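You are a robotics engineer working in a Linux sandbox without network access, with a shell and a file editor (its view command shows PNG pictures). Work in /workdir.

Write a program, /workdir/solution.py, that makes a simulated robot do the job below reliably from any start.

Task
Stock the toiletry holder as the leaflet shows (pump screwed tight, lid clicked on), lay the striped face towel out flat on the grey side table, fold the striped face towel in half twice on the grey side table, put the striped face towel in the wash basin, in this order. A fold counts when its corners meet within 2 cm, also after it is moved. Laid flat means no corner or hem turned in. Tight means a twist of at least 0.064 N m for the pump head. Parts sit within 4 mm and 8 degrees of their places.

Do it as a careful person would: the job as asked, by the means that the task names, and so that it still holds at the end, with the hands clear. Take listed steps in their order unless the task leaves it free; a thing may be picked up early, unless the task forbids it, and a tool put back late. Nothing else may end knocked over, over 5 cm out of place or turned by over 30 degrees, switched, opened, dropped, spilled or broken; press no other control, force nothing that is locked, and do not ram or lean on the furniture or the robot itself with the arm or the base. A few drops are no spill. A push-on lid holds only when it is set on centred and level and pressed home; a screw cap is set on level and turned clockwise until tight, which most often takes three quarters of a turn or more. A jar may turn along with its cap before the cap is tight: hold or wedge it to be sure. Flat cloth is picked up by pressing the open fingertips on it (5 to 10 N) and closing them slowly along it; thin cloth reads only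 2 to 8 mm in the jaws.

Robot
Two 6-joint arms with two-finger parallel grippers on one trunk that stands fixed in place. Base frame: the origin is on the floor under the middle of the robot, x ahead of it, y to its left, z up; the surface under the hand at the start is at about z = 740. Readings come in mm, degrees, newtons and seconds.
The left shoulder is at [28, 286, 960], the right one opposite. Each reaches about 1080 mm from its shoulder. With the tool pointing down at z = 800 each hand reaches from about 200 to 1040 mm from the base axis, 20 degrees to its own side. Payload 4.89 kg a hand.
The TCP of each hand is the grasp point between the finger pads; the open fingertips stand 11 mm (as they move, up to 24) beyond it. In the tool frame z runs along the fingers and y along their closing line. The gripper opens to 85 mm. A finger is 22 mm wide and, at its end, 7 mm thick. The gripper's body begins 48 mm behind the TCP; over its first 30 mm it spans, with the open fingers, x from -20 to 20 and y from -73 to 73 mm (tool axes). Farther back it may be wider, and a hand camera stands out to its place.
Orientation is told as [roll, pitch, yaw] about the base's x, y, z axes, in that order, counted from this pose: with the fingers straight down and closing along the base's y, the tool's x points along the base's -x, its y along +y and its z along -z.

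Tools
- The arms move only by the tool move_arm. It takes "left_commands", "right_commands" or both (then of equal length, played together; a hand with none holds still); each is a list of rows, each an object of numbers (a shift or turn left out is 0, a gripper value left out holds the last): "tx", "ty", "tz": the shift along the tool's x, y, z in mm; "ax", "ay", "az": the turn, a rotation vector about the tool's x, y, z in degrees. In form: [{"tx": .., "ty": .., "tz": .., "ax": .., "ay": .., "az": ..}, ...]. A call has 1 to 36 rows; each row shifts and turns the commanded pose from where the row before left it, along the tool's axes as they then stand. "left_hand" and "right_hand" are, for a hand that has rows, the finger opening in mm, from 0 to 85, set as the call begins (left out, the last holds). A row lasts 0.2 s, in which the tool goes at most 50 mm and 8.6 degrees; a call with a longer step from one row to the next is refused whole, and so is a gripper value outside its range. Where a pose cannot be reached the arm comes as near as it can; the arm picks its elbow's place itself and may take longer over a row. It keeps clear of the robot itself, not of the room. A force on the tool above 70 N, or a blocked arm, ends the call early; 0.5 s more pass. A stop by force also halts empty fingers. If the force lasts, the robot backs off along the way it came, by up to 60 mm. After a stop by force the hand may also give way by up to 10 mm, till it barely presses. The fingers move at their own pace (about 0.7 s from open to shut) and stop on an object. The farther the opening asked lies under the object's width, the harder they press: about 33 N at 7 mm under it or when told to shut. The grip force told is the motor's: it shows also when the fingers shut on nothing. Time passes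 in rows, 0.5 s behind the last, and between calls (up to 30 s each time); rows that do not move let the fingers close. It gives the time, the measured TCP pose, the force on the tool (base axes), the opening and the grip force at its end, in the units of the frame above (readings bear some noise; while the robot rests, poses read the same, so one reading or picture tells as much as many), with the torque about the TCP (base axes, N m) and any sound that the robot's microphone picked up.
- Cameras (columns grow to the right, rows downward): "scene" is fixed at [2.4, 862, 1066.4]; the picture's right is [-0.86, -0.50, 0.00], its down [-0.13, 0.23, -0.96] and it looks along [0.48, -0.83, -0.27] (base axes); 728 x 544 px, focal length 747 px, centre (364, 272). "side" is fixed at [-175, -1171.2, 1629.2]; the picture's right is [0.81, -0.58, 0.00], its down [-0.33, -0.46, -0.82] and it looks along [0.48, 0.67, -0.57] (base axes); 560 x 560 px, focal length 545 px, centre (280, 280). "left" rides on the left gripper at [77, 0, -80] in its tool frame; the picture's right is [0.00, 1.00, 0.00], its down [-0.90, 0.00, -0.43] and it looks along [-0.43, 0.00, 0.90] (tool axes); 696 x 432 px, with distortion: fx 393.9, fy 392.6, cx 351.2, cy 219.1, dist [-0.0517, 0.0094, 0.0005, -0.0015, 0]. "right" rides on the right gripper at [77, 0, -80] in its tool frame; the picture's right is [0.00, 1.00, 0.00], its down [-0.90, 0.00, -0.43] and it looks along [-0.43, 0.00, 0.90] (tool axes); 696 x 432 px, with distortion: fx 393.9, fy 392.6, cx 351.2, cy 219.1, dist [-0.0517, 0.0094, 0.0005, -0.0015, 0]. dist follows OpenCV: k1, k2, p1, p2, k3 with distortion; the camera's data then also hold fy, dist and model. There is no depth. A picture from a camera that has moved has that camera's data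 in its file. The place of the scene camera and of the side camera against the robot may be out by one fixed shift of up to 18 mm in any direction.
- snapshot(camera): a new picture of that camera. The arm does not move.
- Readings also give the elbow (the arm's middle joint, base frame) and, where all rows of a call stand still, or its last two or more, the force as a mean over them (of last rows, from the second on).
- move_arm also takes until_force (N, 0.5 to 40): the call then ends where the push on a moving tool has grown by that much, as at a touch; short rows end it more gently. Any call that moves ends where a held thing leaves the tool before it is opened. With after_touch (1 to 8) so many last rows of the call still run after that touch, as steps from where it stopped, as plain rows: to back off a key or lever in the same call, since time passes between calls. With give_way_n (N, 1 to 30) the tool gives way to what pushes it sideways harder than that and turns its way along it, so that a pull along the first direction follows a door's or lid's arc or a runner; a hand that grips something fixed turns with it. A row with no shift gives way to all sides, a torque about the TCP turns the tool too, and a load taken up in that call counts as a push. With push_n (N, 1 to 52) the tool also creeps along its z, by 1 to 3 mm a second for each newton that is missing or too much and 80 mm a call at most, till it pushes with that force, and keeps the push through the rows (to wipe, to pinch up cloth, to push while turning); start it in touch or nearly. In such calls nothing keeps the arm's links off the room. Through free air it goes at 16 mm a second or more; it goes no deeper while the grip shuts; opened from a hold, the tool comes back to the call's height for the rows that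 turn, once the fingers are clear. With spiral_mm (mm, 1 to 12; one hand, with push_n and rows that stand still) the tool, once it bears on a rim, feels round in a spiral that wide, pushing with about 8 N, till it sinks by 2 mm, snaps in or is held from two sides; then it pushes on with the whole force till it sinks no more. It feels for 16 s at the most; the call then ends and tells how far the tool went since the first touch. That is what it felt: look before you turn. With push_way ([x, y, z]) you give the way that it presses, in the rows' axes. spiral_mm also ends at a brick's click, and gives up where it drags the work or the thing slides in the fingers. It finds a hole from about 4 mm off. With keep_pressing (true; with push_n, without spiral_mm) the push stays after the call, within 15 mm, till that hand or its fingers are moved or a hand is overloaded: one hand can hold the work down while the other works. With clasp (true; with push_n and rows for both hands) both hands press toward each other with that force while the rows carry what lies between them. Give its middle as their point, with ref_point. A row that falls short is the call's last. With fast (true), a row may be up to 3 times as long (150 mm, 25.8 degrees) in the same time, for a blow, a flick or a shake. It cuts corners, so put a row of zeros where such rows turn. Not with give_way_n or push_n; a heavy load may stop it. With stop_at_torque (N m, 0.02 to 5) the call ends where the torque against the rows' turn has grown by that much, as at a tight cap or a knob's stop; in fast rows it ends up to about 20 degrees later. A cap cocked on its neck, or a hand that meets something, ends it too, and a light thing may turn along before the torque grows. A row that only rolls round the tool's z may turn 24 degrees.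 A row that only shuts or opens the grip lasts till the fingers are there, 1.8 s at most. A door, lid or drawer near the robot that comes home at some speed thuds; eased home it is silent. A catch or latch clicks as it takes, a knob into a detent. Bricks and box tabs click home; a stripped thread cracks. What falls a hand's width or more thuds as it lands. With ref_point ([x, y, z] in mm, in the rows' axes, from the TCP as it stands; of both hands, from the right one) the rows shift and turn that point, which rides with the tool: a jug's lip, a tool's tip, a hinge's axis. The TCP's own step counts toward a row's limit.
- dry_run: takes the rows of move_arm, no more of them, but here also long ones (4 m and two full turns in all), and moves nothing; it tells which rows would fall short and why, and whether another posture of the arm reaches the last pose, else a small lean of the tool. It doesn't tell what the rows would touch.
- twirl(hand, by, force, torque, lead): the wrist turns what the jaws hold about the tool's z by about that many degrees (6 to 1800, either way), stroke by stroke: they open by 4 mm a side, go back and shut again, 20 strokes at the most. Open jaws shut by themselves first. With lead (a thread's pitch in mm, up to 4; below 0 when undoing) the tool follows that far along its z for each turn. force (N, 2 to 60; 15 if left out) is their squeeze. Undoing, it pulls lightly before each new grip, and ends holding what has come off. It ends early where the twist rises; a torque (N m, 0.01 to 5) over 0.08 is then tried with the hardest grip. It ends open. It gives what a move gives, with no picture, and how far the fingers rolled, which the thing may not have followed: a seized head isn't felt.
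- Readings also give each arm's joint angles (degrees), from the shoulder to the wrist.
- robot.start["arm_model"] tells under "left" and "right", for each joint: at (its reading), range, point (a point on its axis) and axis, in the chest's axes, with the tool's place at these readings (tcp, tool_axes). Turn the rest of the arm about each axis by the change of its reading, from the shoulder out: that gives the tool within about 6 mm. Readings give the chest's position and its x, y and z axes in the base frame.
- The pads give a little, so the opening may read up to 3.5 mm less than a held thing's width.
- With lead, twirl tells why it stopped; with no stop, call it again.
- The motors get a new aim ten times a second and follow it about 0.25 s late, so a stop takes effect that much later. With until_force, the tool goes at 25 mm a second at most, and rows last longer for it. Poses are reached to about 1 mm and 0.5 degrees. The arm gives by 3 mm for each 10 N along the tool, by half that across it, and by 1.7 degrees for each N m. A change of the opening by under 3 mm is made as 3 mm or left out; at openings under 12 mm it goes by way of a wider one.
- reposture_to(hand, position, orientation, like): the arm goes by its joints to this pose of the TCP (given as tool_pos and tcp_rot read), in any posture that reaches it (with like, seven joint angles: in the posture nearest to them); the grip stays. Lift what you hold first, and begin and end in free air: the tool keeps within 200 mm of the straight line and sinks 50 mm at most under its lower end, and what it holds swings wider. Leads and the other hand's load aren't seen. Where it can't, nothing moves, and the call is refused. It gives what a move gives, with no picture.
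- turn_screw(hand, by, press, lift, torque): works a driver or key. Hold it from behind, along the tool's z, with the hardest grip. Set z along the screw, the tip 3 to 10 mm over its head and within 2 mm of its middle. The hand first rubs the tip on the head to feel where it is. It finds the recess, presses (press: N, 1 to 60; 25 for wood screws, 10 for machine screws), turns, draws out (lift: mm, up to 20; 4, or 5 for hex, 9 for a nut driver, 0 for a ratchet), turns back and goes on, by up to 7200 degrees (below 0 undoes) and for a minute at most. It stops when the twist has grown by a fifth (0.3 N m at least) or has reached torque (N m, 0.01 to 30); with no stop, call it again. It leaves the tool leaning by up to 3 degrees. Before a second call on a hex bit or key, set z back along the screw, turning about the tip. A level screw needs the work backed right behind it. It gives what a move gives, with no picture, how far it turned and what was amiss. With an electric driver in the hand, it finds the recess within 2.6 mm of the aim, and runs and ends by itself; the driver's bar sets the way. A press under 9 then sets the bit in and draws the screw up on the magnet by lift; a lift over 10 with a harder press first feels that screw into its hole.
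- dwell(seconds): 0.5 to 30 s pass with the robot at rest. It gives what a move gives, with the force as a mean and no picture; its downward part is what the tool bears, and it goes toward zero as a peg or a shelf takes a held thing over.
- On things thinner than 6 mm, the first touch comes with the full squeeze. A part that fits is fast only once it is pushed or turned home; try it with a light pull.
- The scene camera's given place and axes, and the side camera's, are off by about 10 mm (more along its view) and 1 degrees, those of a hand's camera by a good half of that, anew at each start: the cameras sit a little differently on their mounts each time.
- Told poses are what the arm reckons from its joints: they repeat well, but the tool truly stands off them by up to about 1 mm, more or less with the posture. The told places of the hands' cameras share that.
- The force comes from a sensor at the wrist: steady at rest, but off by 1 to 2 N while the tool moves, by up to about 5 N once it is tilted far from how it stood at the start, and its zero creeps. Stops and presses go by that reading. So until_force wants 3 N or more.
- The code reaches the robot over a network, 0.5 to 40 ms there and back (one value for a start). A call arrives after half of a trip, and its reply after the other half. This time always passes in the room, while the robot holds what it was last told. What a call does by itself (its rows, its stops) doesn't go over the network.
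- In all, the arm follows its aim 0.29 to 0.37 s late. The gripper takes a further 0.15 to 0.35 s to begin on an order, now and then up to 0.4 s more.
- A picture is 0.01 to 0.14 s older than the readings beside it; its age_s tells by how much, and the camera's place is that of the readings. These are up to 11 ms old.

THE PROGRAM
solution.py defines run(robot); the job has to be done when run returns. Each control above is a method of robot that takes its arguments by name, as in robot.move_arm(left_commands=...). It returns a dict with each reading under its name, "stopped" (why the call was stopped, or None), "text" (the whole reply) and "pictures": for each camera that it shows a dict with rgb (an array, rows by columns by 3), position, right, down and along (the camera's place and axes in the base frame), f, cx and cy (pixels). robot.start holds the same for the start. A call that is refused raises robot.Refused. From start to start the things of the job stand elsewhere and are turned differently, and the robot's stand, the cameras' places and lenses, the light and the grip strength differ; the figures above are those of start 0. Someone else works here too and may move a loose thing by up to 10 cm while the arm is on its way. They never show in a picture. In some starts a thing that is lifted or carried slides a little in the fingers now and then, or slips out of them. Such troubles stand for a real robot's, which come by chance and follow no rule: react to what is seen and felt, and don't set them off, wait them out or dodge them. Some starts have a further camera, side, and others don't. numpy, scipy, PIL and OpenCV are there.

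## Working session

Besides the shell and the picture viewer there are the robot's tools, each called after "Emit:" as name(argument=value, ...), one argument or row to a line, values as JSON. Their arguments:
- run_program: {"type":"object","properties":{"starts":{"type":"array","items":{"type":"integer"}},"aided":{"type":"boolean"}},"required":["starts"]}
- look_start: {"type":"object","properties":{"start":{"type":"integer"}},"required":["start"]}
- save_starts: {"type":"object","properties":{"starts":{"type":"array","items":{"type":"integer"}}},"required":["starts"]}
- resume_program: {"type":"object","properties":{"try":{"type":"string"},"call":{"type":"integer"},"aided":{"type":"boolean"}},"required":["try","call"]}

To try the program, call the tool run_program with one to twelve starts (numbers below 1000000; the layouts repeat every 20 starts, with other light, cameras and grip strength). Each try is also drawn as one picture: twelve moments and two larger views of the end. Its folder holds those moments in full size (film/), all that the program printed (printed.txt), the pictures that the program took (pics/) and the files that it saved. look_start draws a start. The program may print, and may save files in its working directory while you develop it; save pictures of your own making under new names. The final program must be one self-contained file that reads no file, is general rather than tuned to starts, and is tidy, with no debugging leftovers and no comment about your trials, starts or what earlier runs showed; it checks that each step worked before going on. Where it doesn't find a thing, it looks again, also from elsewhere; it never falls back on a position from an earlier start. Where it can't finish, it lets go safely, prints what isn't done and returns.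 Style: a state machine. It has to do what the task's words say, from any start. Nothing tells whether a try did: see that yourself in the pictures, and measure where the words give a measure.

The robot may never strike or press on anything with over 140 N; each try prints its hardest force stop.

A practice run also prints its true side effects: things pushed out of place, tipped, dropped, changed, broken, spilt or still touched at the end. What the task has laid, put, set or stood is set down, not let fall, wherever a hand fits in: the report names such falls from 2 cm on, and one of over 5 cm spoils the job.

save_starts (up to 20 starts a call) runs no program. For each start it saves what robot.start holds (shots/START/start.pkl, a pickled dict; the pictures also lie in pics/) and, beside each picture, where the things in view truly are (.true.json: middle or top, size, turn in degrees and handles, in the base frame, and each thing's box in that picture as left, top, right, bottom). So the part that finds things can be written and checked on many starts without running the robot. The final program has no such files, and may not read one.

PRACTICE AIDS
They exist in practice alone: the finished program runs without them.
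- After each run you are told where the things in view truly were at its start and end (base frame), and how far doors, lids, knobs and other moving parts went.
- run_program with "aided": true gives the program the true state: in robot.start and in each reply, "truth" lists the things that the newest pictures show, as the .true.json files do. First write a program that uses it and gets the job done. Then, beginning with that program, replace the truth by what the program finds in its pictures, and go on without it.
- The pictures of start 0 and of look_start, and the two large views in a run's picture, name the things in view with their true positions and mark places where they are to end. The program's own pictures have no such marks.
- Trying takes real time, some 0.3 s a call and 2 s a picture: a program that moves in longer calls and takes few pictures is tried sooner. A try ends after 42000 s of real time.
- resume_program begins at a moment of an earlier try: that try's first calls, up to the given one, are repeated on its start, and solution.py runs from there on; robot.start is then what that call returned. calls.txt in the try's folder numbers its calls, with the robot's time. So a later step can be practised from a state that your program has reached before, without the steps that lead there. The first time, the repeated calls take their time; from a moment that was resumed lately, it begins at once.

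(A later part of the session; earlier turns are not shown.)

```bash
cd /workdir && cat prog/50_plan.py prog/55_scene.py prog/80_run.py
```

```text
# ---------------------------------------------------------------------------------------------
# Planning how to take a part and where to bring it
# ---------------------------------------------------------------------------------------------

# In the leaflet's order: what a part sits on, where it is set on, how far it has gone in by then,
# the turns that look alike, and how much farther it goes when it is fastened.
Seat = collections.namedtuple('Seat', 'parent offset depth turns travel')
ANY_TURN = range(0, 360, 15)
SEATS = {
    'bottle': Seat('holder', vec(-80, 0, 8.5), 27, range(0, 360, 90), 0),
    'pump': Seat('bottle', vec(0, 0, 75.5), 7, ANY_TURN, 5.3),
    'dish': Seat('holder', vec(-5, 0, 8.5), 6, (0, 180), 0),
    'soap': Seat('dish', vec(0, 0, 12), 6, (0, 180), 0),
    'beaker': Seat('holder', vec(74, 0, 8.5), 22, ANY_TURN, 0),
    'lid': Seat('beaker', vec(0, 0, 63), 7, ANY_TURN, 1),
}

# Where a part may be held: the height on its axis, its width there, the hand's yaws and pitches about
# that point, and how far the fingertips go past it.
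Hold = collections.namedtuple('Hold', 'height width yaws pitches bites')
SLIGHT = (0, 10, -10, 20, -20, 30, -30)
STEEP = (0, 15, -15, 30, -30, 45, -45, 55, -55, 65, -65)
ACROSS = (90, -90, 75, -75, 105, -105)
FROM_BELOW = (130, -130, 145, -145)
HOLDS = {
    'bottle': [Hold(56, 40, range(0, 360, 90), STEEP, (12,))],
    'pump': [Hold(10, 29, ANY_TURN, STEEP, (7, 4))],
    'dish': [Hold(13, 80, (0, 180), SLIGHT, (5, 3)), Hold(13, 52, (90, 270), SLIGHT, (5, 3))],
    'soap': [Hold(13, 68, (0, 180), SLIGHT, (5, 3)), Hold(13, 42, (90, 270), SLIGHT, (5, 3))],
    'beaker': [Hold(56, 47, ANY_TURN, STEEP, (12,))],
    'lid': [Hold(6, 55, ANY_TURN, SLIGHT, (4, 2))],
}

# More holds, which will do for moving a part to a handier place.
SHIFTING_HOLDS = {
    'bottle': [Hold(38, 40, range(0, 360, 90), ACROSS, (8,))],
    'pump': [Hold(9, 29, ANY_TURN, ACROSS + FROM_BELOW, (7, 4)), Hold(-18, 6, ANY_TURN, ACROSS, (7,))],
    'dish': [Hold(13, 52, (90, 270), (40, -40, 50, -50), (3,))],
    'soap': [Hold(13, width, (yaw, yaw + 180), (40, -40, 50, -50), (3,)) for width, yaw in ((68, 0), (42, 90))],
    'beaker': [Hold(35, 47, ANY_TURN, ACROSS, (8,))],
    'lid': [Hold(8, 55, ANY_TURN, (30, -30, 40, -40), (-1,))],
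}

# `tool` is the tool's pose in the part's frame.
Grasp = collections.namedtuple('Grasp', 'cost tool width opening')

BACK_OFF = 55.0
STARTING_TURN = 30.0  # the pump is turned so far on to its thread before it is let go


@functools.lru_cache(maxsize=None)
def hand_points(opening):
    """Points all over the hand, close together on the fingers."""
    points = []
    for x, y, z, hx, hy, hz, corner, _, _ in hand_shape(opening).prisms:
        step = 5 if z + hz > -12 else 14
        outline = ring(hx, hy, corner, step)[0]
        points += [outline + (x, y, level) for level in np.linspace(z - hz, z + hz, 2 + int(hz / step))]
    return np.vstack(points)


def tightness(gaps):
    """A cost that grows as gaps get small; infinite where one is closed."""
    return math.inf if np.min(gaps) < 1 else np.sum(np.maximum(1 - gaps / 10, 0) ** 2) * 3


def crowding(bodies, poses, opening):
    return tightness(np.min([bodies.gaps(carry(pose, hand_points(round(opening)))) for pose in poses], 0))


def backed(tool, distance):
    return tool @ shift(-distance * Z)


def raised(pose, height):
    return shift(height * Z) @ pose


def lean(tool):
    return angle_between(tool[:3, 2], -Z)


def pose_cost(arm, bodies, tool, width, opening):
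    """How awkward it is to bring the open hand to a pose and to close it there."""
    cost = 0.0
    for more in (lambda: crowding(bodies, [tool], width) / 2,
                 lambda: crowding(bodies, [backed(tool, d) for d in (0, 20, BACK_OFF)], opening) / 2,
                 lambda: max(arm.strain(pose) for pose in (tool, backed(tool, BACK_OFF), raised(tool, BACK_OFF))),
                 lambda: tightness(arm.wrist_gap(bodies, raised(tool, -8)) / 2)):
        cost += more() if cost < math.inf else 0
    return cost


def grasps_on(name, pose, holds):
    """All the ways to hold a part in which the hand touches it with its pads alone."""
    shape, upward = SHAPES[name], pose[2, :3]
    for hold in holds:
        phase = heading(upward) if hold.yaws is ANY_TURN and upward[2] < 0.99 else 0
        for yaw, pitch, bite in itertools.product(hold.yaws, hold.pitches, hold.bites):
            tool = tool_pose(hold.height * Z, phase + yaw, pitch) @ shift((bite - finger_reach(hold.width)) * Z)
            if lean(pose @ tool) > 65 or shape.distance(carry(tool, hand_points(hold.width + 2))).min() < 0.2:
                continue
            yield Grasp((hold.bites[0] - bite) * 0.15 + (pitch / 60) ** 2, tool, hold.width, min(hold.width + 20, 85))


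def seat_poses(name, parent):
    return [parent @ shift(SEATS[name].offset) @ turn(angle * Z) for angle in SEATS[name].turns]


def picks_of(arm, bodies, name, pose, holds, shunned=()):
    """The grasps that can be made on a part where it lies, each with its least and its whole cost."""
    def least(grasp):
        tool = pose @ grasp.tool
        return grasp.cost + (lean(tool) / 35) ** 2 + sum(2 for other in shunned if norm(turn_between(other, tool)) < 20)

    for grasp in sorted(grasps_on(name, pose, holds), key=least):
        more, opening = min((pose_cost(arm, bodies, pose @ grasp.tool, grasp.width, opening) + 0.04 * (grasp.opening - opening), opening)
                            for opening in {grasp.opening, min(grasp.width + 10, 85)})
        if more < math.inf:
            yield least(grasp), grasp._replace(cost=least(grasp) + more, opening=opening)


def plan_move(arm, bodies, pose, picks, goals, twist=0.0):
    """The cost, the grasp and the goal of the easiest move that ends with a clockwise twist."""
    best = (math.inf, None, None)
    for least, grasp in picks:
        if least > best[0] - 0.15:
            break
        wrist = arm.solve(pose @ grasp.tool)[-1]
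        for goal in goals:
            cost = grasp.cost + (lean(goal @ grasp.tool) / 35) ** 2
            if cost > best[0] - 0.1 or lean(goal @ grasp.tool) > 70:
                continue
            tools = [goal @ turn(-angle * Z) @ grasp.tool for angle in sorted({0, twist})]
            cost += max(pose_cost(arm, bodies, tool, grasp.width, min(grasp.width + 10, 85)) for tool in tools)
            if cost < best[0]:
                wrists = [arm.solve(tool)[-1] for tool in tools]
                cost += abs(wrists[0] - wrist) / 600
                if cost < best[0] and np.ptp(wrists) < 180:
                    best = (cost, grasp, goal)
    return best


def on_its_head(pose):
    return angle_between(pose[:3, 2], Z) > 135


def handy_places(bodies, name, pose, board):
    """Poses in which the part could rest on the board, well clear of everything else; the best first.

    A part that stands on its head is laid on its side.
    """
    shape = SHAPES[name]
    lying = angle_between(pose[:3, 2], Z) > 60
    resting = turn(90 * Y) if on_its_head(pose) else frame(pose[:3, :3]) if lying else turn(heading(pose[:3, 0]) * Z)
    resting = resting @ shift(-shape.middle)
    resting = raised(resting, -carry(resting, shape.shell(0, 400))[:, 2].min())
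    spots = [carry(board, (x, y, 0)) for x in range(-120, 121, 20) for y in range(-80, 81, 20)]
    circle = ring(1, 1, 1, 0.4)[0]
    rooms = [sum(bodies.gaps(spot + radius * circle + 14 * Z).min() > 4 for radius in range(5, 90, 5))
             - 30 * (bodies.gaps(spot + np.vstack([radius * circle for radius in (5, 20, 35)]) + 14 * Z).min() < 4)
             + min(spot[0] - 440, 0) / 15 for spot in spots]
    chosen = []
    for k in np.argsort(rooms)[::-1]:
        if len(chosen) < 3 and all(norm(spots[k] - spot) > 45 for spot in chosen):
            chosen.append(spots[k])
    outward = -heading(resting[:3, 2]) if lying else 0
    places = [shift(spot) @ turn((outward + yaw) * Z) @ resting
              for spot in chosen for yaw in (90, -90, 45, -45, 0, 135, -135, 180)]
    return [place for place in places if bodies.gaps(carry(raised(place, 6), shape.shell(0, 400))).min() > 3]

# ---------------------------------------------------------------------------------------------
# What is known about the table
# ---------------------------------------------------------------------------------------------

# How far a thing is expected to have turned about, and shifted along, three axes.
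SLIDING = (0.03, 0.03, 5, 8, 8, 0.03)
ANYHOW = (10, 10, 10, 10, 10, 10)


def note(*words):
    print(*words)


class Scene:
    def __init__(self):
        self.table = self.board = None
        self.heaps = []
        self.poses = {}
        self.seated = {}  # each seated part's pose in its parent's frame
        self.fastened = set()

    def things(self, *without):
        return [(SHAPES[name], pose) for name, pose in self.poses.items() if name not in without]

    def bodies(self, *without):
        return Bodies(surroundings(self.table, self.board, self.heaps) + self.things(*without))

    def without_leaflet(self, view):
        """Blanks out the leaflet, whose paper and drawings have the colours of the things."""
        face = [(0, y, z) for y in np.linspace(-222, 222, 40) for z in np.linspace(0, 310, 30)]
        view.blank(carry(self.poses['leaflet'], face))
        return view

    def centre(self):
        """The place to look at: between the holder and the parts that are still to go into it."""
        if 'holder' not in self.poses:
            return carry(self.table, (-140, 345, 15))
        holder = place_of(self.poses['holder'])
        loose = [place_of(self.poses[name]) for name in SEATS if name in self.poses and name not in self.seated]
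        return (holder + np.mean(loose or [holder], 0)) / 2 + 20 * Z

    def riders(self, name):
        return [child for child in self.seated if SEATS[child].parent == name]

    def put(self, name, pose):
        """Notes a thing's pose; what is seated on it goes along."""
        self.poses[name] = pose
        if name in self.seated:
            self.seated[name] = inverse(self.poses[SEATS[name].parent]) @ pose
        for child in self.riders(name):
            self.put(child, pose @ self.seated[child])

    def forget(self, name):
        """Drops a loose part's pose, so that the next survey seeks it anew."""
        if name not in self.seated:
            del self.poses[name]

    def seat(self, name, pose):
        """Notes that a part is in its seat, turned about the seat's axis as in the pose."""
        seat, parent = SEATS[name], self.poses[SEATS[name].parent]
        sunk = seat.travel * (name in self.fastened)
        self.seated[name] = shift(seat.offset - sunk * Z) @ turn(heading(parent[:3, :3].T @ pose[:3, 0]) * Z)
        self.put(name, parent @ self.seated[name])

    def agreement(self, name, pose, views, others):
        """The share of the thing's surface in sight that has its colour."""
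        points = carry(pose, SHAPES[name].shell(-0.7, 200))
        seen, right = 0, 0
        for view in views:
            pixels = view.project(points)
            free = View.read(view.clear, pixels) > 0
            if others:
                free &= ~Bodies(others).hide(points, view.eye)
            seen += free.sum()
            right += View.read(colour_mask(view, COLOURS[name]).astype(np.uint8), pixels)[free].sum()
        return (right + 5) / (seen + 10)

    def borne_out(self, name, pose, share, views, others):
        """Whether enough of a thing's edges were found; if they are not many, it also has to have its colour."""
        return share > LEAST_SHARE[name] and (share > 0.6 or self.agreement(name, pose, views, others) > 0.3)

    def track(self, name, views):
        """Refines a thing's pose; says whether the pictures bear it out."""
        if name not in self.poses:
            return False
        shape, before, others = SHAPES[name], self.poses[name], self.things(name)
        pose, share = fit(shape, before, views, others, (4, 2, 2), ANYHOW)
        if share < 1.5 * LEAST_SHARE[name]:
            pose, share = max((pose, share), fit(shape, before, views, others, (12, 6, 3, 2), ANYHOW), key=share_of)
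        if self.riders(name):  # it is partly hidden, and keeps its tilt unless the pictures clearly say otherwise
            slid = fit(shape, before, views, others, (6, 3, 2), SLIDING, before[:3, :3])
            pose, share = slid if share_of(slid) > share - 0.04 else (pose, share)
        note('  track', name, round(share, 2), round(self.agreement(name, pose, views, others), 2) if share > 0 else 0, share > 0 and (place_of(pose) - place_of(self.poses[name])).round(1))
        if not self.borne_out(name, pose, share, views, others):
            return False
        self.put(name, pose)
        return True

    def sits(self, name, views):
        """Whether a part is down in its seat: the pictures show it neither perched on it nor gone."""
        shape, seat, others = SHAPES[name], self.poses[name], self.things(name)
        level, share = fit(shape, seat, views, others, (4, 2, 2), SLIDING, seat[:3, :3])
        _, best = fit(shape, seat, views, others, (12, 6, 3, 2), ANYHOW)
        across = norm((carry(inverse(self.poses[SEATS[name].parent]), place_of(level)) - SEATS[name].offset)[:2])
        note('  sits', name, round(share, 2), round(best, 2), round(across, 1), round(self.agreement(name, level, views, others), 2))
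        if best > share + 0.17 or share < LEAST_SHARE[name] and self.agreement(name, seat, views, others) < 0.3:
            return False
        if share > LEAST_SHARE[name] and across < 2.5:
            self.put(name, level)
        return share < 0.5 or across < 3.8

    def confirm(self, name, view, held=()):
        """Checks from close by that a thing is where it was, and splits a small difference."""
        shape, before, others = SHAPES[name], self.poses[name], self.things(name) + list(held)
        pose, share = fit(shape, before, [view], others, (12, 6, 4), SLIDING)
        if share == OUT_OF_SIGHT:
            return True
        old, new = (carry(place, shape.shell(0, 300)) for place in (before, pose))
        seen = View.read(view.clear, view.project(old)) > 0
        aside = np.sum(norm(np.cross(new - old, unit(old - view.eye))) * seen) / max(seen.sum(), 1)
        way = place_of(pose) - place_of(before)
        note('  confirm', name, round(share, 2), round(self.agreement(name, before, [view], others), 2), round(aside, 1), way.round(1), turn_between(before, pose).round(1))
        if share < 0.35:
            return self.agreement(name, before, [view], others) > 0.35
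        if norm(way) < 2.5:
            self.put(name, shift(way / 2) @ before @ turn(turn_between(before, pose) / 2))
        return aside < 4

    def locate(self, views, centre):
        """Finds the holder and all parts; returns the names of those that were not found."""
        views = [self.without_leaflet(view) for view in views]
        if not self.track('holder', views) and self.search(['holder'], views, centre):
            return ['holder']
        missing = []
        for name in reversed(SEATS):
            if name in self.seated and (self.riders(name) or self.sits(name, views)):
                continue
            self.seated.pop(name, None)
            if not self.track(name, views):
                self.poses.pop(name, None)
                missing.append(name)
        return self.search(missing, views, centre)

    def search(self, missing, views, centre):
        """Seeks things near a place and in their seats; returns the names of those that were not found."""
        finder, lost = Finder(views, centre, 260) if missing else None, set(missing)
        for name in (name for name in COLOURS if name in missing):
            others = self.things(name, *(self.seated if name == 'holder' else ()))
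            pose, share = finder.find(name, others)
            if share < LEAST_SHARE[name] + 0.08 and name != 'holder':
                pose, share = max((pose, share), finder.find(name, others, FRAME_TOP), key=share_of)
            note('  find', name, round(share, 2))
            if self.borne_out(name, pose, share, views, others):
                self.put(name, pose)
                lost.remove(name)
        for name, seat in SEATS.items():
            if name in self.seated or seat.parent not in self.poses:
                continue
            if name in lost:
                self.poses[name] = seat_poses(name, self.poses[seat.parent])[0]
                if self.track(name, views):
                    lost.remove(name)
                else:
                    del self.poses[name]
            if name in self.poses and self.near_seat(name):
                self.seat(name, self.poses[name])
        return [name for name in missing if name in lost]

    def near_seat(self, name):
        seat, pose = SEATS[name], self.poses[name]
        seats = seat_poses(name, self.poses[seat.parent])
        offset = carry(inverse(seats[0]), place_of(pose))
        if seat.turns is ANY_TURN:
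            angle = angle_between(seats[0][:3, 2], pose[:3, 2])
        else:
            angle = min(norm(turn_between(other, pose)) for other in seats)
        if norm(offset[:2]) < 20: note('  misfit', name, offset.round(1), round(angle, 1))
        slack = 2.5 if name in self.fastened else 1
        return (norm(offset[:2]) < 3.5 * slack and angle < 6.5 * slack
                and -4 * slack - seat.travel < offset[2] < max(3, seat.depth / 4) * slack)


# ---------------------------------------------------------------------------------------------
# Running the states
# ---------------------------------------------------------------------------------------------

MOST_STATES = 400
MOST_SETBACKS = 12  # in one state, with one part


def run(robot):
    job, state, setbacks = Job(robot), 'map_table', collections.Counter()
    for _ in range(MOST_STATES):
        try:
            state = getattr(job, state)()
        except Exception as trouble:  # a setback, a refused call, or a picture that makes no sense
            print(f'{state}: {trouble}')
            if state != 'recover':
                job.failed = state
            state = 'recover'
            setbacks[job.failed, job.part] += 1
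        if state in ('done', 'stuck') or max(setbacks.values(), default=0) > MOST_SETBACKS:
            break
    if state == 'done':
        print('The job is done.')
        return
    for step in (job.put_down, job.restore_basin, job.park):
            step()
    print('Not done: ' + '; '.join(job.undone()) + '.')
```

```bash
cd /workdir && cat prog/60_stock.py
```

```text
# ---------------------------------------------------------------------------------------------
# The job, as a state machine: each state does one step and returns the next state
# ---------------------------------------------------------------------------------------------

PARKED = {'left': tool_pose((420, 520, 1100)), 'right': tool_pose((420, -520, 1100))}
ROUND_VIEWS = ((-90, 10), (0, -10), (0, 45), (90, 10))
TIGHT = 0.105  # N m, well over what the task asks
LEAST_TURN = 150.0  # a pump that is tight sooner sits cocked on the neck
MOST_TAKES = 12  # of one part


def clicked(sounds):
    return 'snap' in sounds or 'click' in sounds


class Stocking:
    """The states that stock the holder, all with the left hand."""

    def __init__(self, robot):
        self.hands, self.scene = Hands(robot), Scene()
        self.arm = self.hands.arms['left']
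        self.part = self.grasp = self.goal = self.origin = None
        self.holding = self.direct = False
        self.shunned, self.takes = [], collections.Counter()
        self.turned = 0.0

    def move(self, *poses, **options):
        """A move that nothing should stop."""
        stopped = self.hands.go(*poses, **options)
        if stopped:
            raise Setback(f'the hand was stopped: {stopped}')

    def fly(self, opening=85.0, **goals):
        """Moves empty hands between poses high above the things."""
        ways = {hand: self.hands.arms[hand].sweep(self.hands.pose(hand), goal, 4) for hand, goal in goals.items()}
        if self.hands.follow(ways, step=130, twist=24, rest=2, fast=True, opening=opening):
            raise Setback('a hand was stopped on its way')

    def moving_points(self, opening=0.0):
        """Points all over the left hand and the part that it holds, in the tool's frame."""
        points = hand_points(round(max(self.hands.width(), opening) / 5) * 5)
        if self.holding:
            points = np.vstack([points, carry(inverse(self.grasp.tool), SHAPES[self.part].shell(0, 200))])
        return points

    def travel(self, goal, opening=None):
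        """Brings the left hand, and the part that it holds, over everything in its way."""
        start, bodies = self.hands.pose(), self.scene.bodies(self.holding and self.part)
        points = self.moving_points(opening or 0)

        def gaps(pose):
            return vec(bodies.gaps(carry(pose, points)).min(), self.arm.wrist_gap(bodies, pose))

        wanted = np.minimum(np.minimum(gaps(start), gaps(goal)) - 2, 15)
        count = 2 + int(max(norm(place_of(goal) - place_of(start)) / 25, norm(turn_between(start, goal)) / 12))
        for level in [0, *(max(start[2, 3], goal[2, 3]) + np.arange(0, 200, 25))]:
            first, last = (raised(pose, max(level - pose[2, 3], 0)) for pose in (start, goal))
            way = self.arm.sweep(first, last, count)
            if all(np.all(gaps(pose) > wanted) for pose in way):
                break
        way = [first] * int(first[2, 3] > start[2, 3] + 1) + way[1:-1:2] + [last] + [goal] * int(last[2, 3] > goal[2, 3] + 1)
        pace = {} if self.holding else {'step': 90, 'twist': 22, 'fast': True}
        self.move(*way, rest=2, opening=opening, **pace)
        if not self.hands.arrived(goal):
            raise Setback('the hand fell short of its goal')

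    def rise(self, hand='left', height=960.0):
        pose = self.hands.pose(hand)
        if pose[2, 3] < height - 5:
            self.hands.go(raised(pose, height - pose[2, 3]), hand=hand)

    def look_round(self, centre, distance=370, stances=ROUND_VIEWS, hand='left'):
        views = []
        for yaw, pitch in stances[::-1] if self.hands.wrist(hand) > 0 else stances:
            poses = (viewpoint(centre, distance, yaw * part, pitch * part + 25 * (1 - part)) for part in (1, 0.6, 0.3, 0))
            pose = next((pose for pose in poses if self.hands.arms[hand].strain(pose) < math.inf), None)
            if pose is not None:
                self.fly(**{hand: pose})
                views.append(self.hands.snapshot(hand))
        return views

    def map_table(self):
        scene = self.scene
        self.fly(right=raised(self.hands.pose('right'), 40))
        self.fly(right=PARKED['right'])
        views = self.look_round(vec(540, -20, TABLE_TOP), 480, [(-70, 10), (0, 10), (70, 10)])
        near_views = self.look_round(vec(470, 300, TABLE_TOP), 520, [(0, 25)])
        scene.table, _ = find_table(views + near_views)
        centre = scene.centre()
        near_views += self.look_round(centre)
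        views += near_views
        self.hands.calibrate('left', views)
        scene.table, _ = find_table(views)
        scene.poses['leaflet'] = find_leaflet(views, scene.table)
        heaps = [(find_heap(views, scene.table, colour), height) for colour, height in ((GREEN, 112), (YELLOW, 70))]
        scene.heaps = [(*heap, height) for heap, height in heaps if heap]
        missing = scene.locate(near_views, centre)
        found = find_board(near_views, scene.table, scene.things())
        if found is None:
            raise Setback('the board was not found')
        scene.board, scene.poses['stand'] = found
        note('mapped', len(views), missing)
        return 'survey' if missing else self.choose_step()

    def survey(self):
        """Looks at all the parts; for any that is not to be seen, looks from other places too."""
        self.rise()
        centre = self.scene.centre()
        views = self.look_round(centre)
        self.hands.calibrate('left', views)
        missing = self.scene.locate(views, centre)
        for x, y in ((-220, 380), (-140, 170), (-10, 345), (-200, -100)):
            if missing:
                centre = carry(self.scene.table, (x, y, 15))
                views = [self.scene.without_leaflet(view) for view in self.look_round(centre, 330)]
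                missing = self.scene.search(missing, views, centre)
        if missing:
            raise Setback('not found: ' + ', '.join(missing))
        self.scene.fastened &= set(self.scene.seated)
        return self.choose_step()

    def choose_step(self):
        """The state for the leaflet's first step that is not done."""
        for name in SEATS:
            self.part = name
            if name not in self.scene.seated:
                return 'take'
            if SEATS[name].travel and name not in self.scene.fastened:
                return 'screw' if name == 'pump' else 'press'
        return 'map_towel'

    def plan_shift(self, name, useful):
        """Plans to move a part to a handy place on the board; says whether there is a way."""
        bodies, pose = self.scene.bodies(name), self.scene.poses[name]
        picks = picks_of(self.arm, bodies, name, pose, HOLDS[name] + SHIFTING_HOLDS[name], self.shunned)
        picks = list(itertools.islice(picks, 40))
        for place in handy_places(bodies, name, pose, self.scene.board) if picks else ():
            goals = [place @ turn(roll * Z) for roll in (SEATS[name].turns if on_its_head(pose) else [0])]
            cost, grasp, goal = plan_move(self.arm, bodies, pose, picks, goals)
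            if grasp and useful(goal):
                self.part, self.grasp, self.goal = name, grasp, goal
                note('shift', name, round(cost, 1), grasp.width, place_of(place), round(heading(place[:3, 2])))
                return True
        return False

    def plan(self):
        """Plans to bring the part to its seat; else to a handier place; else to clear its neighbour away."""
        scene, name = self.scene, self.part
        bodies, pose = scene.bodies(name), scene.poses[name]
        seats = seat_poses(name, scene.poses[SEATS[name].parent])

        def to_seat(start):
            picks = picks_of(self.arm, bodies, name, start, HOLDS[name], self.shunned)
            return plan_move(self.arm, bodies, start, picks, seats, STARTING_TURN * (name == 'pump'))

        cost, self.grasp, self.goal = to_seat(pose)
        self.direct = not (cost > 11 and self.plan_shift(name, lambda place: to_seat(place)[0] < min(cost - 4, 13)))
        if self.grasp is None:
            self.direct = False
            in_the_way = (other for other in SEATS if other != name and other not in scene.seated and
                          any(picks_of(self.arm, scene.bodies(name, other), name, pose, HOLDS[name] + SHIFTING_HOLDS[name])))
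            if not any(self.plan_shift(other, lambda place: norm(place_of(place) - place_of(pose)) > 110)
                       for other in in_the_way):
                self.scene.forget(name)
                raise Setback(f'there is no way to take the {name}')
        note('plan', self.part, round(cost, 1), self.direct, self.grasp.width, self.grasp.opening, round(lean(pose @ self.grasp.tool)), round(lean(self.goal @ self.grasp.tool)))

    def take(self):
        """Looks at the part from close by, closes the fingers on it and lifts it."""
        self.takes[self.part] += 1
        if self.takes[self.part] > MOST_TAKES:
            return 'stuck'
        self.plan()
        hands, scene, name, grasp = self.hands, self.scene, self.part, self.grasp
        before = scene.poses[name]
        self.shunned.append(before @ grasp.tool)
        self.travel(backed(before @ grasp.tool, BACK_OFF), grasp.opening)
        if not scene.confirm(name, hands.snapshot()):
            self.shunned.pop()
            raise Setback(f'the {name} is not where it was')
        tool = scene.poses[name] @ grasp.tool
        self.move(backed(tool, 30))
        if hands.go(tool, step=5, until_force=6) and norm(place_of(hands.pose()) - place_of(tool)) > 2.5:
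            raise Setback(f'the fingers met something on the way to the {name}')
        width = hands.grip(grasp.width - 8)
        note('  grip', width, hands.readings['left_grip_force'], hands.force(), carry(inverse(tool), place_of(hands.pose())))
        if not -4.5 < width - grasp.width < 3:
            scene.forget(name)
            raise Setback(f'the fingers did not close on the {name} as planned')
        self.origin, self.holding, hands.sounds = hands.pose(), True, ''
        scene.seated.pop(name, None)
        self.grasp = grasp._replace(tool=inverse(scene.poses.pop(name)) @ self.origin)
        self.lift()
        return 'bring' if self.direct else 'put_aside'

    def lift(self):
        """Lifts the held part, and away from the table's edge if that is near and the way is free."""
        scene, start = self.scene, raised(self.origin, 15)
        bodies, points = scene.bodies(), self.moving_points()
        to_edge = np.min(TABLE_SIZE / 2 - np.abs(place_of(start) - place_of(scene.table))[:2])
        inward = unit((place_of(scene.board) - place_of(start)) * (1, 1, 0))
        for reach in np.linspace(max(120 - to_edge, 0), 0, 4):
            way = [shift(part * (reach * inward + (BACK_OFF - 15) * Z)) @ start for part in np.linspace(0, 1, 6)]
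            if all(bodies.gaps(carry(pose, points)).min() > 8 for pose in way) and self.arm.strain(way[-1]) < math.inf:
                break
        self.move(start, way[-1], step=20, rest=1)

    def held_pose(self):
        return self.hands.pose() @ inverse(self.grasp.tool)

    def check_hold(self, view):
        """Sees whether the part has slid down in the fingers."""
        shape, tool, expected = SHAPES[self.part], view.tool, self.held_pose()
        others, across = self.scene.things(), tool[:3, 1]
        level = unit(np.cross(across, -Z))
        axes = np.column_stack([level, across, np.cross(level, across)])
        _, share = fit(shape, expected, [view], others, (10,), (0.03, 0.03, 0.3, 0.1, 0.2, 0.1), axes)
        note('  hold', round(share, 2), self.hands.width())
        if share == OUT_OF_SIGHT or share > 0.55:
            return
        guesses = [shift(slide * axes[:, 2]) @ expected for slide in (2, 5, 8, 12)]
        pose, best = max((fit(shape, guess, [view], others, (14, 10), (0.03, 0.3, 0.3, 0.1, 0.2, 5), axes)
                          for guess in guesses), key=share_of)
        note('    moved?', round(best, 2), (axes.T @ expected[:3, :3] @ turn_between(expected, pose)).round(1), (axes.T @ (place_of(pose) - place_of(expected))).round(1))
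        if best > max(share + 0.2, 0.6):
            self.grasp = self.grasp._replace(tool=inverse(pose) @ tool)

    def bring(self):
        """Carries the part over its seat, and makes sure of both."""
        hands, scene, name = self.hands, self.scene, self.part
        seat = SEATS[name]
        seated = inverse(scene.poses[seat.parent]) @ self.goal

        def over(height):
            return scene.poses[seat.parent] @ seated @ shift(height * Z) @ self.grasp.tool

        clear = seat.depth - SHAPES[name].low[2] + 18
        self.travel(over(clear))
        view = hands.snapshot()
        self.check_hold(view)
        if not scene.confirm('bottle' if name == 'pump' else 'holder', view, [(SHAPES[name], self.held_pose())]):
            raise Setback('the holder is not where it was')
        if hands.go(over(clear), over(seat.depth + 5), step=5, until_force=5):
            raise Setback(f'the {name} met something above its seat')
        self.goal = scene.poses[seat.parent] @ seated
        return 'seat'

    def height_over_goal(self):
        return carry(inverse(self.goal), place_of(self.held_pose()))[2]

    def push(self, force, rows=3, **options):
        """Pushes the held part along its seat's axis."""
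        way = self.hands.pose()[:3, :3].T @ -self.goal[:3, 2]
        return self.hands.send({'left': [STILL] * rows}, push_n=force, push_way=way.tolist(), **options)

    def seat(self):
        """Lowers the part into its seat, feeling round for it if the part stops on the rim."""
        hands, name = self.hands, self.part
        margin = max(3, SEATS[name].depth / 3)
        touched = hands.go(self.goal @ shift(-9 * Z) @ self.grasp.tool, step=2, until_force=4)
        note('  seat', bool(touched), round(self.height_over_goal(), 1), hands.force())
        if not touched:
            raise Setback(f'the {name} found no seat')
        perched = self.height_over_goal() > margin + 1.5
        if self.height_over_goal() > margin and name != 'soap':
            self.push(8, spiral_mm=5)
            note('  spiral', round(self.height_over_goal(), 1), carry(inverse(self.goal), place_of(self.held_pose())), hands.force(), hands.readings['text'][:200])
            perched = self.height_over_goal() > margin + 1.5
            if perched:
                raise Setback(f'the {name} does not go into its seat')
        if name == 'lid' and clicked(hands.sounds):
            self.scene.fastened.add(name)
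        if name == 'pump':
            self.turned = 0.0
            pump = self.held_pose() @ shift(-1.5 * Z)
            hands.go(*(pump @ turn(-STARTING_TURN * part * Z) @ self.grasp.tool for part in np.linspace(0, 1, 6)))
            note('  started', hands.force(), hands.moment(), hands.readings['stopped'])
        self.release()
        if not perched:
            self.scene.seat(name, self.scene.poses[name])
        self.shunned = []
        return 'survey'

    def release(self):
        if self.holding:
            self.scene.poses[self.part], self.holding = self.held_pose(), False
        self.hands.grip(self.grasp.width + 10)
        self.move(backed(self.hands.pose(), BACK_OFF), step=20)

    def set_down(self, tool):
        """Lowers the held part from above the tool's pose until it rests, and lets it go."""
        self.move(raised(tool, 16), step=15)
        self.hands.go(raised(tool, -12), step=2.5, until_force=3.5)
        self.release()

    def put_aside(self):
        self.travel(raised(self.goal @ self.grasp.tool, 40))
        self.check_hold(self.hands.snapshot())
        self.set_down(self.goal @ self.grasp.tool)
        self.shunned = []
        return 'survey'

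    def screw(self):
        """Turns the pump from above by half turns, so that its nozzle stays between the fingers.

        It counts as fastened when a second visit, with a fresh grip, finds it just as tight.
        """
        hands, scene = self.hands, self.scene
        holder = scene.poses['holder']
        axis = frame(holder[:3, :3], carry(scene.poses['bottle'], (0, 0, 77 + finger_reach(29))))
        home = axis @ tool_pose((0, 0, 0), 90 - heading(holder[:3, 0]))
        stroke = 210 - (120 - heading(scene.poses['pump'][:3, 1])) % 180
        start = home @ turn((180 - stroke) * Z)
        self.travel(backed(start, BACK_OFF), 52)
        if not scene.confirm('holder', hands.snapshot()):
            raise Setback('the holder is not where it was')
        if hands.go(start, step=5, until_force=6):
            raise Setback('the fingers met something on the way to the pump')
        before, tight = self.turned, False
        while not tight and self.turned < 1300:
            self.move(*self.arm.sweep(hands.pose(), start, 4), twist=22, fast=True, rest=1)
            if not 25 < hands.grip(21) < 32:
                raise Setback('the fingers did not close on the collar of the pump')
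            wrist = hands.wrist()
            tight = self.tighten(wrist - stroke, 4.0 if before or self.turned + stroke > 600 else 10.0)
            self.turned += wrist - hands.wrist()
            note('  stroke', round(self.turned), tight, carry(inverse(start), place_of(hands.pose())), hands.force(), hands.moment())
            hands.grip(52)
            start, stroke = home, 180
        self.move(backed(hands.pose(), BACK_OFF), step=20)
        on_thread = tight and self.turned > LEAST_TURN
        if on_thread and self.turned < before + 35:
            scene.fastened.add('pump')
        scene.seat('pump', scene.poses['pump'] @ turn((before - self.turned) * Z))
        return 'survey' if on_thread else 'take'

    def tighten(self, last_wrist, pace):
        """Turns the held collar until the wrist is at an angle; says whether it got tight on the way."""
        hands = self.hands
        zero = hands.moment()[2]
        while hands.wrist() > last_wrist + 5:
            rows = [{'az': pace}] * math.ceil((hands.wrist() - last_wrist) / pace - 0.4)
            if hands.send({'left': rows}, push_n=5, stop_at_torque=0.08) is None:
                break
            twists = []
            while len(twists) < 2 or twists[-1] > 0.04 and len(twists) < 10:
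                hands.send({'left': [{'az': 3.0}]})
                twists.append(hands.moment()[2] - zero)
                note('    step', hands.wrist(), round(twists[-1], 2))
                if sum(twists[-2:]) > 2 * TIGHT:
                    return True
        return False

    def press(self):
        """Presses the lid with the fingertips on both sides of its spout, until it is heard to click."""
        hands, scene = self.hands, self.scene
        self.goal = lid = scene.poses['lid']
        bodies = scene.bodies('lid', 'beaker')
        tools = [lid @ tool_pose((0, 0, 10.8 + finger_reach(33)), yaw) for yaw in ANY_TURN]
        tool = min(tools, key=lambda tool: pose_cost(self.arm, bodies, tool, 33, 33))
        self.travel(backed(tool, 45), 33)
        if not scene.confirm('lid', hands.snapshot()):
            raise Setback('the lid is not where it was')
        self.move(backed(tool, 12))
        if not hands.go(backed(tool, -6), step=3, until_force=4):
            raise Setback('the fingers did not find the lid')
        for force in (12, 20, 30, 40, 50):
            if not clicked(hands.sounds):
                self.push(force, 4)
                note('  press', force, hands.force(), carry(inverse(tool), place_of(hands.pose())), hands.sounds)
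        hands.go(backed(tool, 45), step=15, opening=38)
        if not clicked(hands.sounds):
            return 'take'
        scene.fastened.add('lid')
        scene.seat('lid', lid)
        return 'survey'

    def put_back(self):
        """After a setback: puts back what the hand still holds, and draws the hand away."""
        hands = self.hands
        if self.holding and hands.width() > self.grasp.width - 4.5:
            hands.go(raised(hands.pose(), 60), step=20)
            self.travel(raised(self.origin, 45))
            self.set_down(self.origin)
            self.scene.forget(self.part)
        elif hands.pose()[2, 3] < 950:
            self.holding = False
            hands.grip(hands.width() + 12)
            hands.go(backed(hands.pose(), 45), step=15)
        self.holding = False
        return 'survey' if self.scene.board is not None else 'map_table'
```

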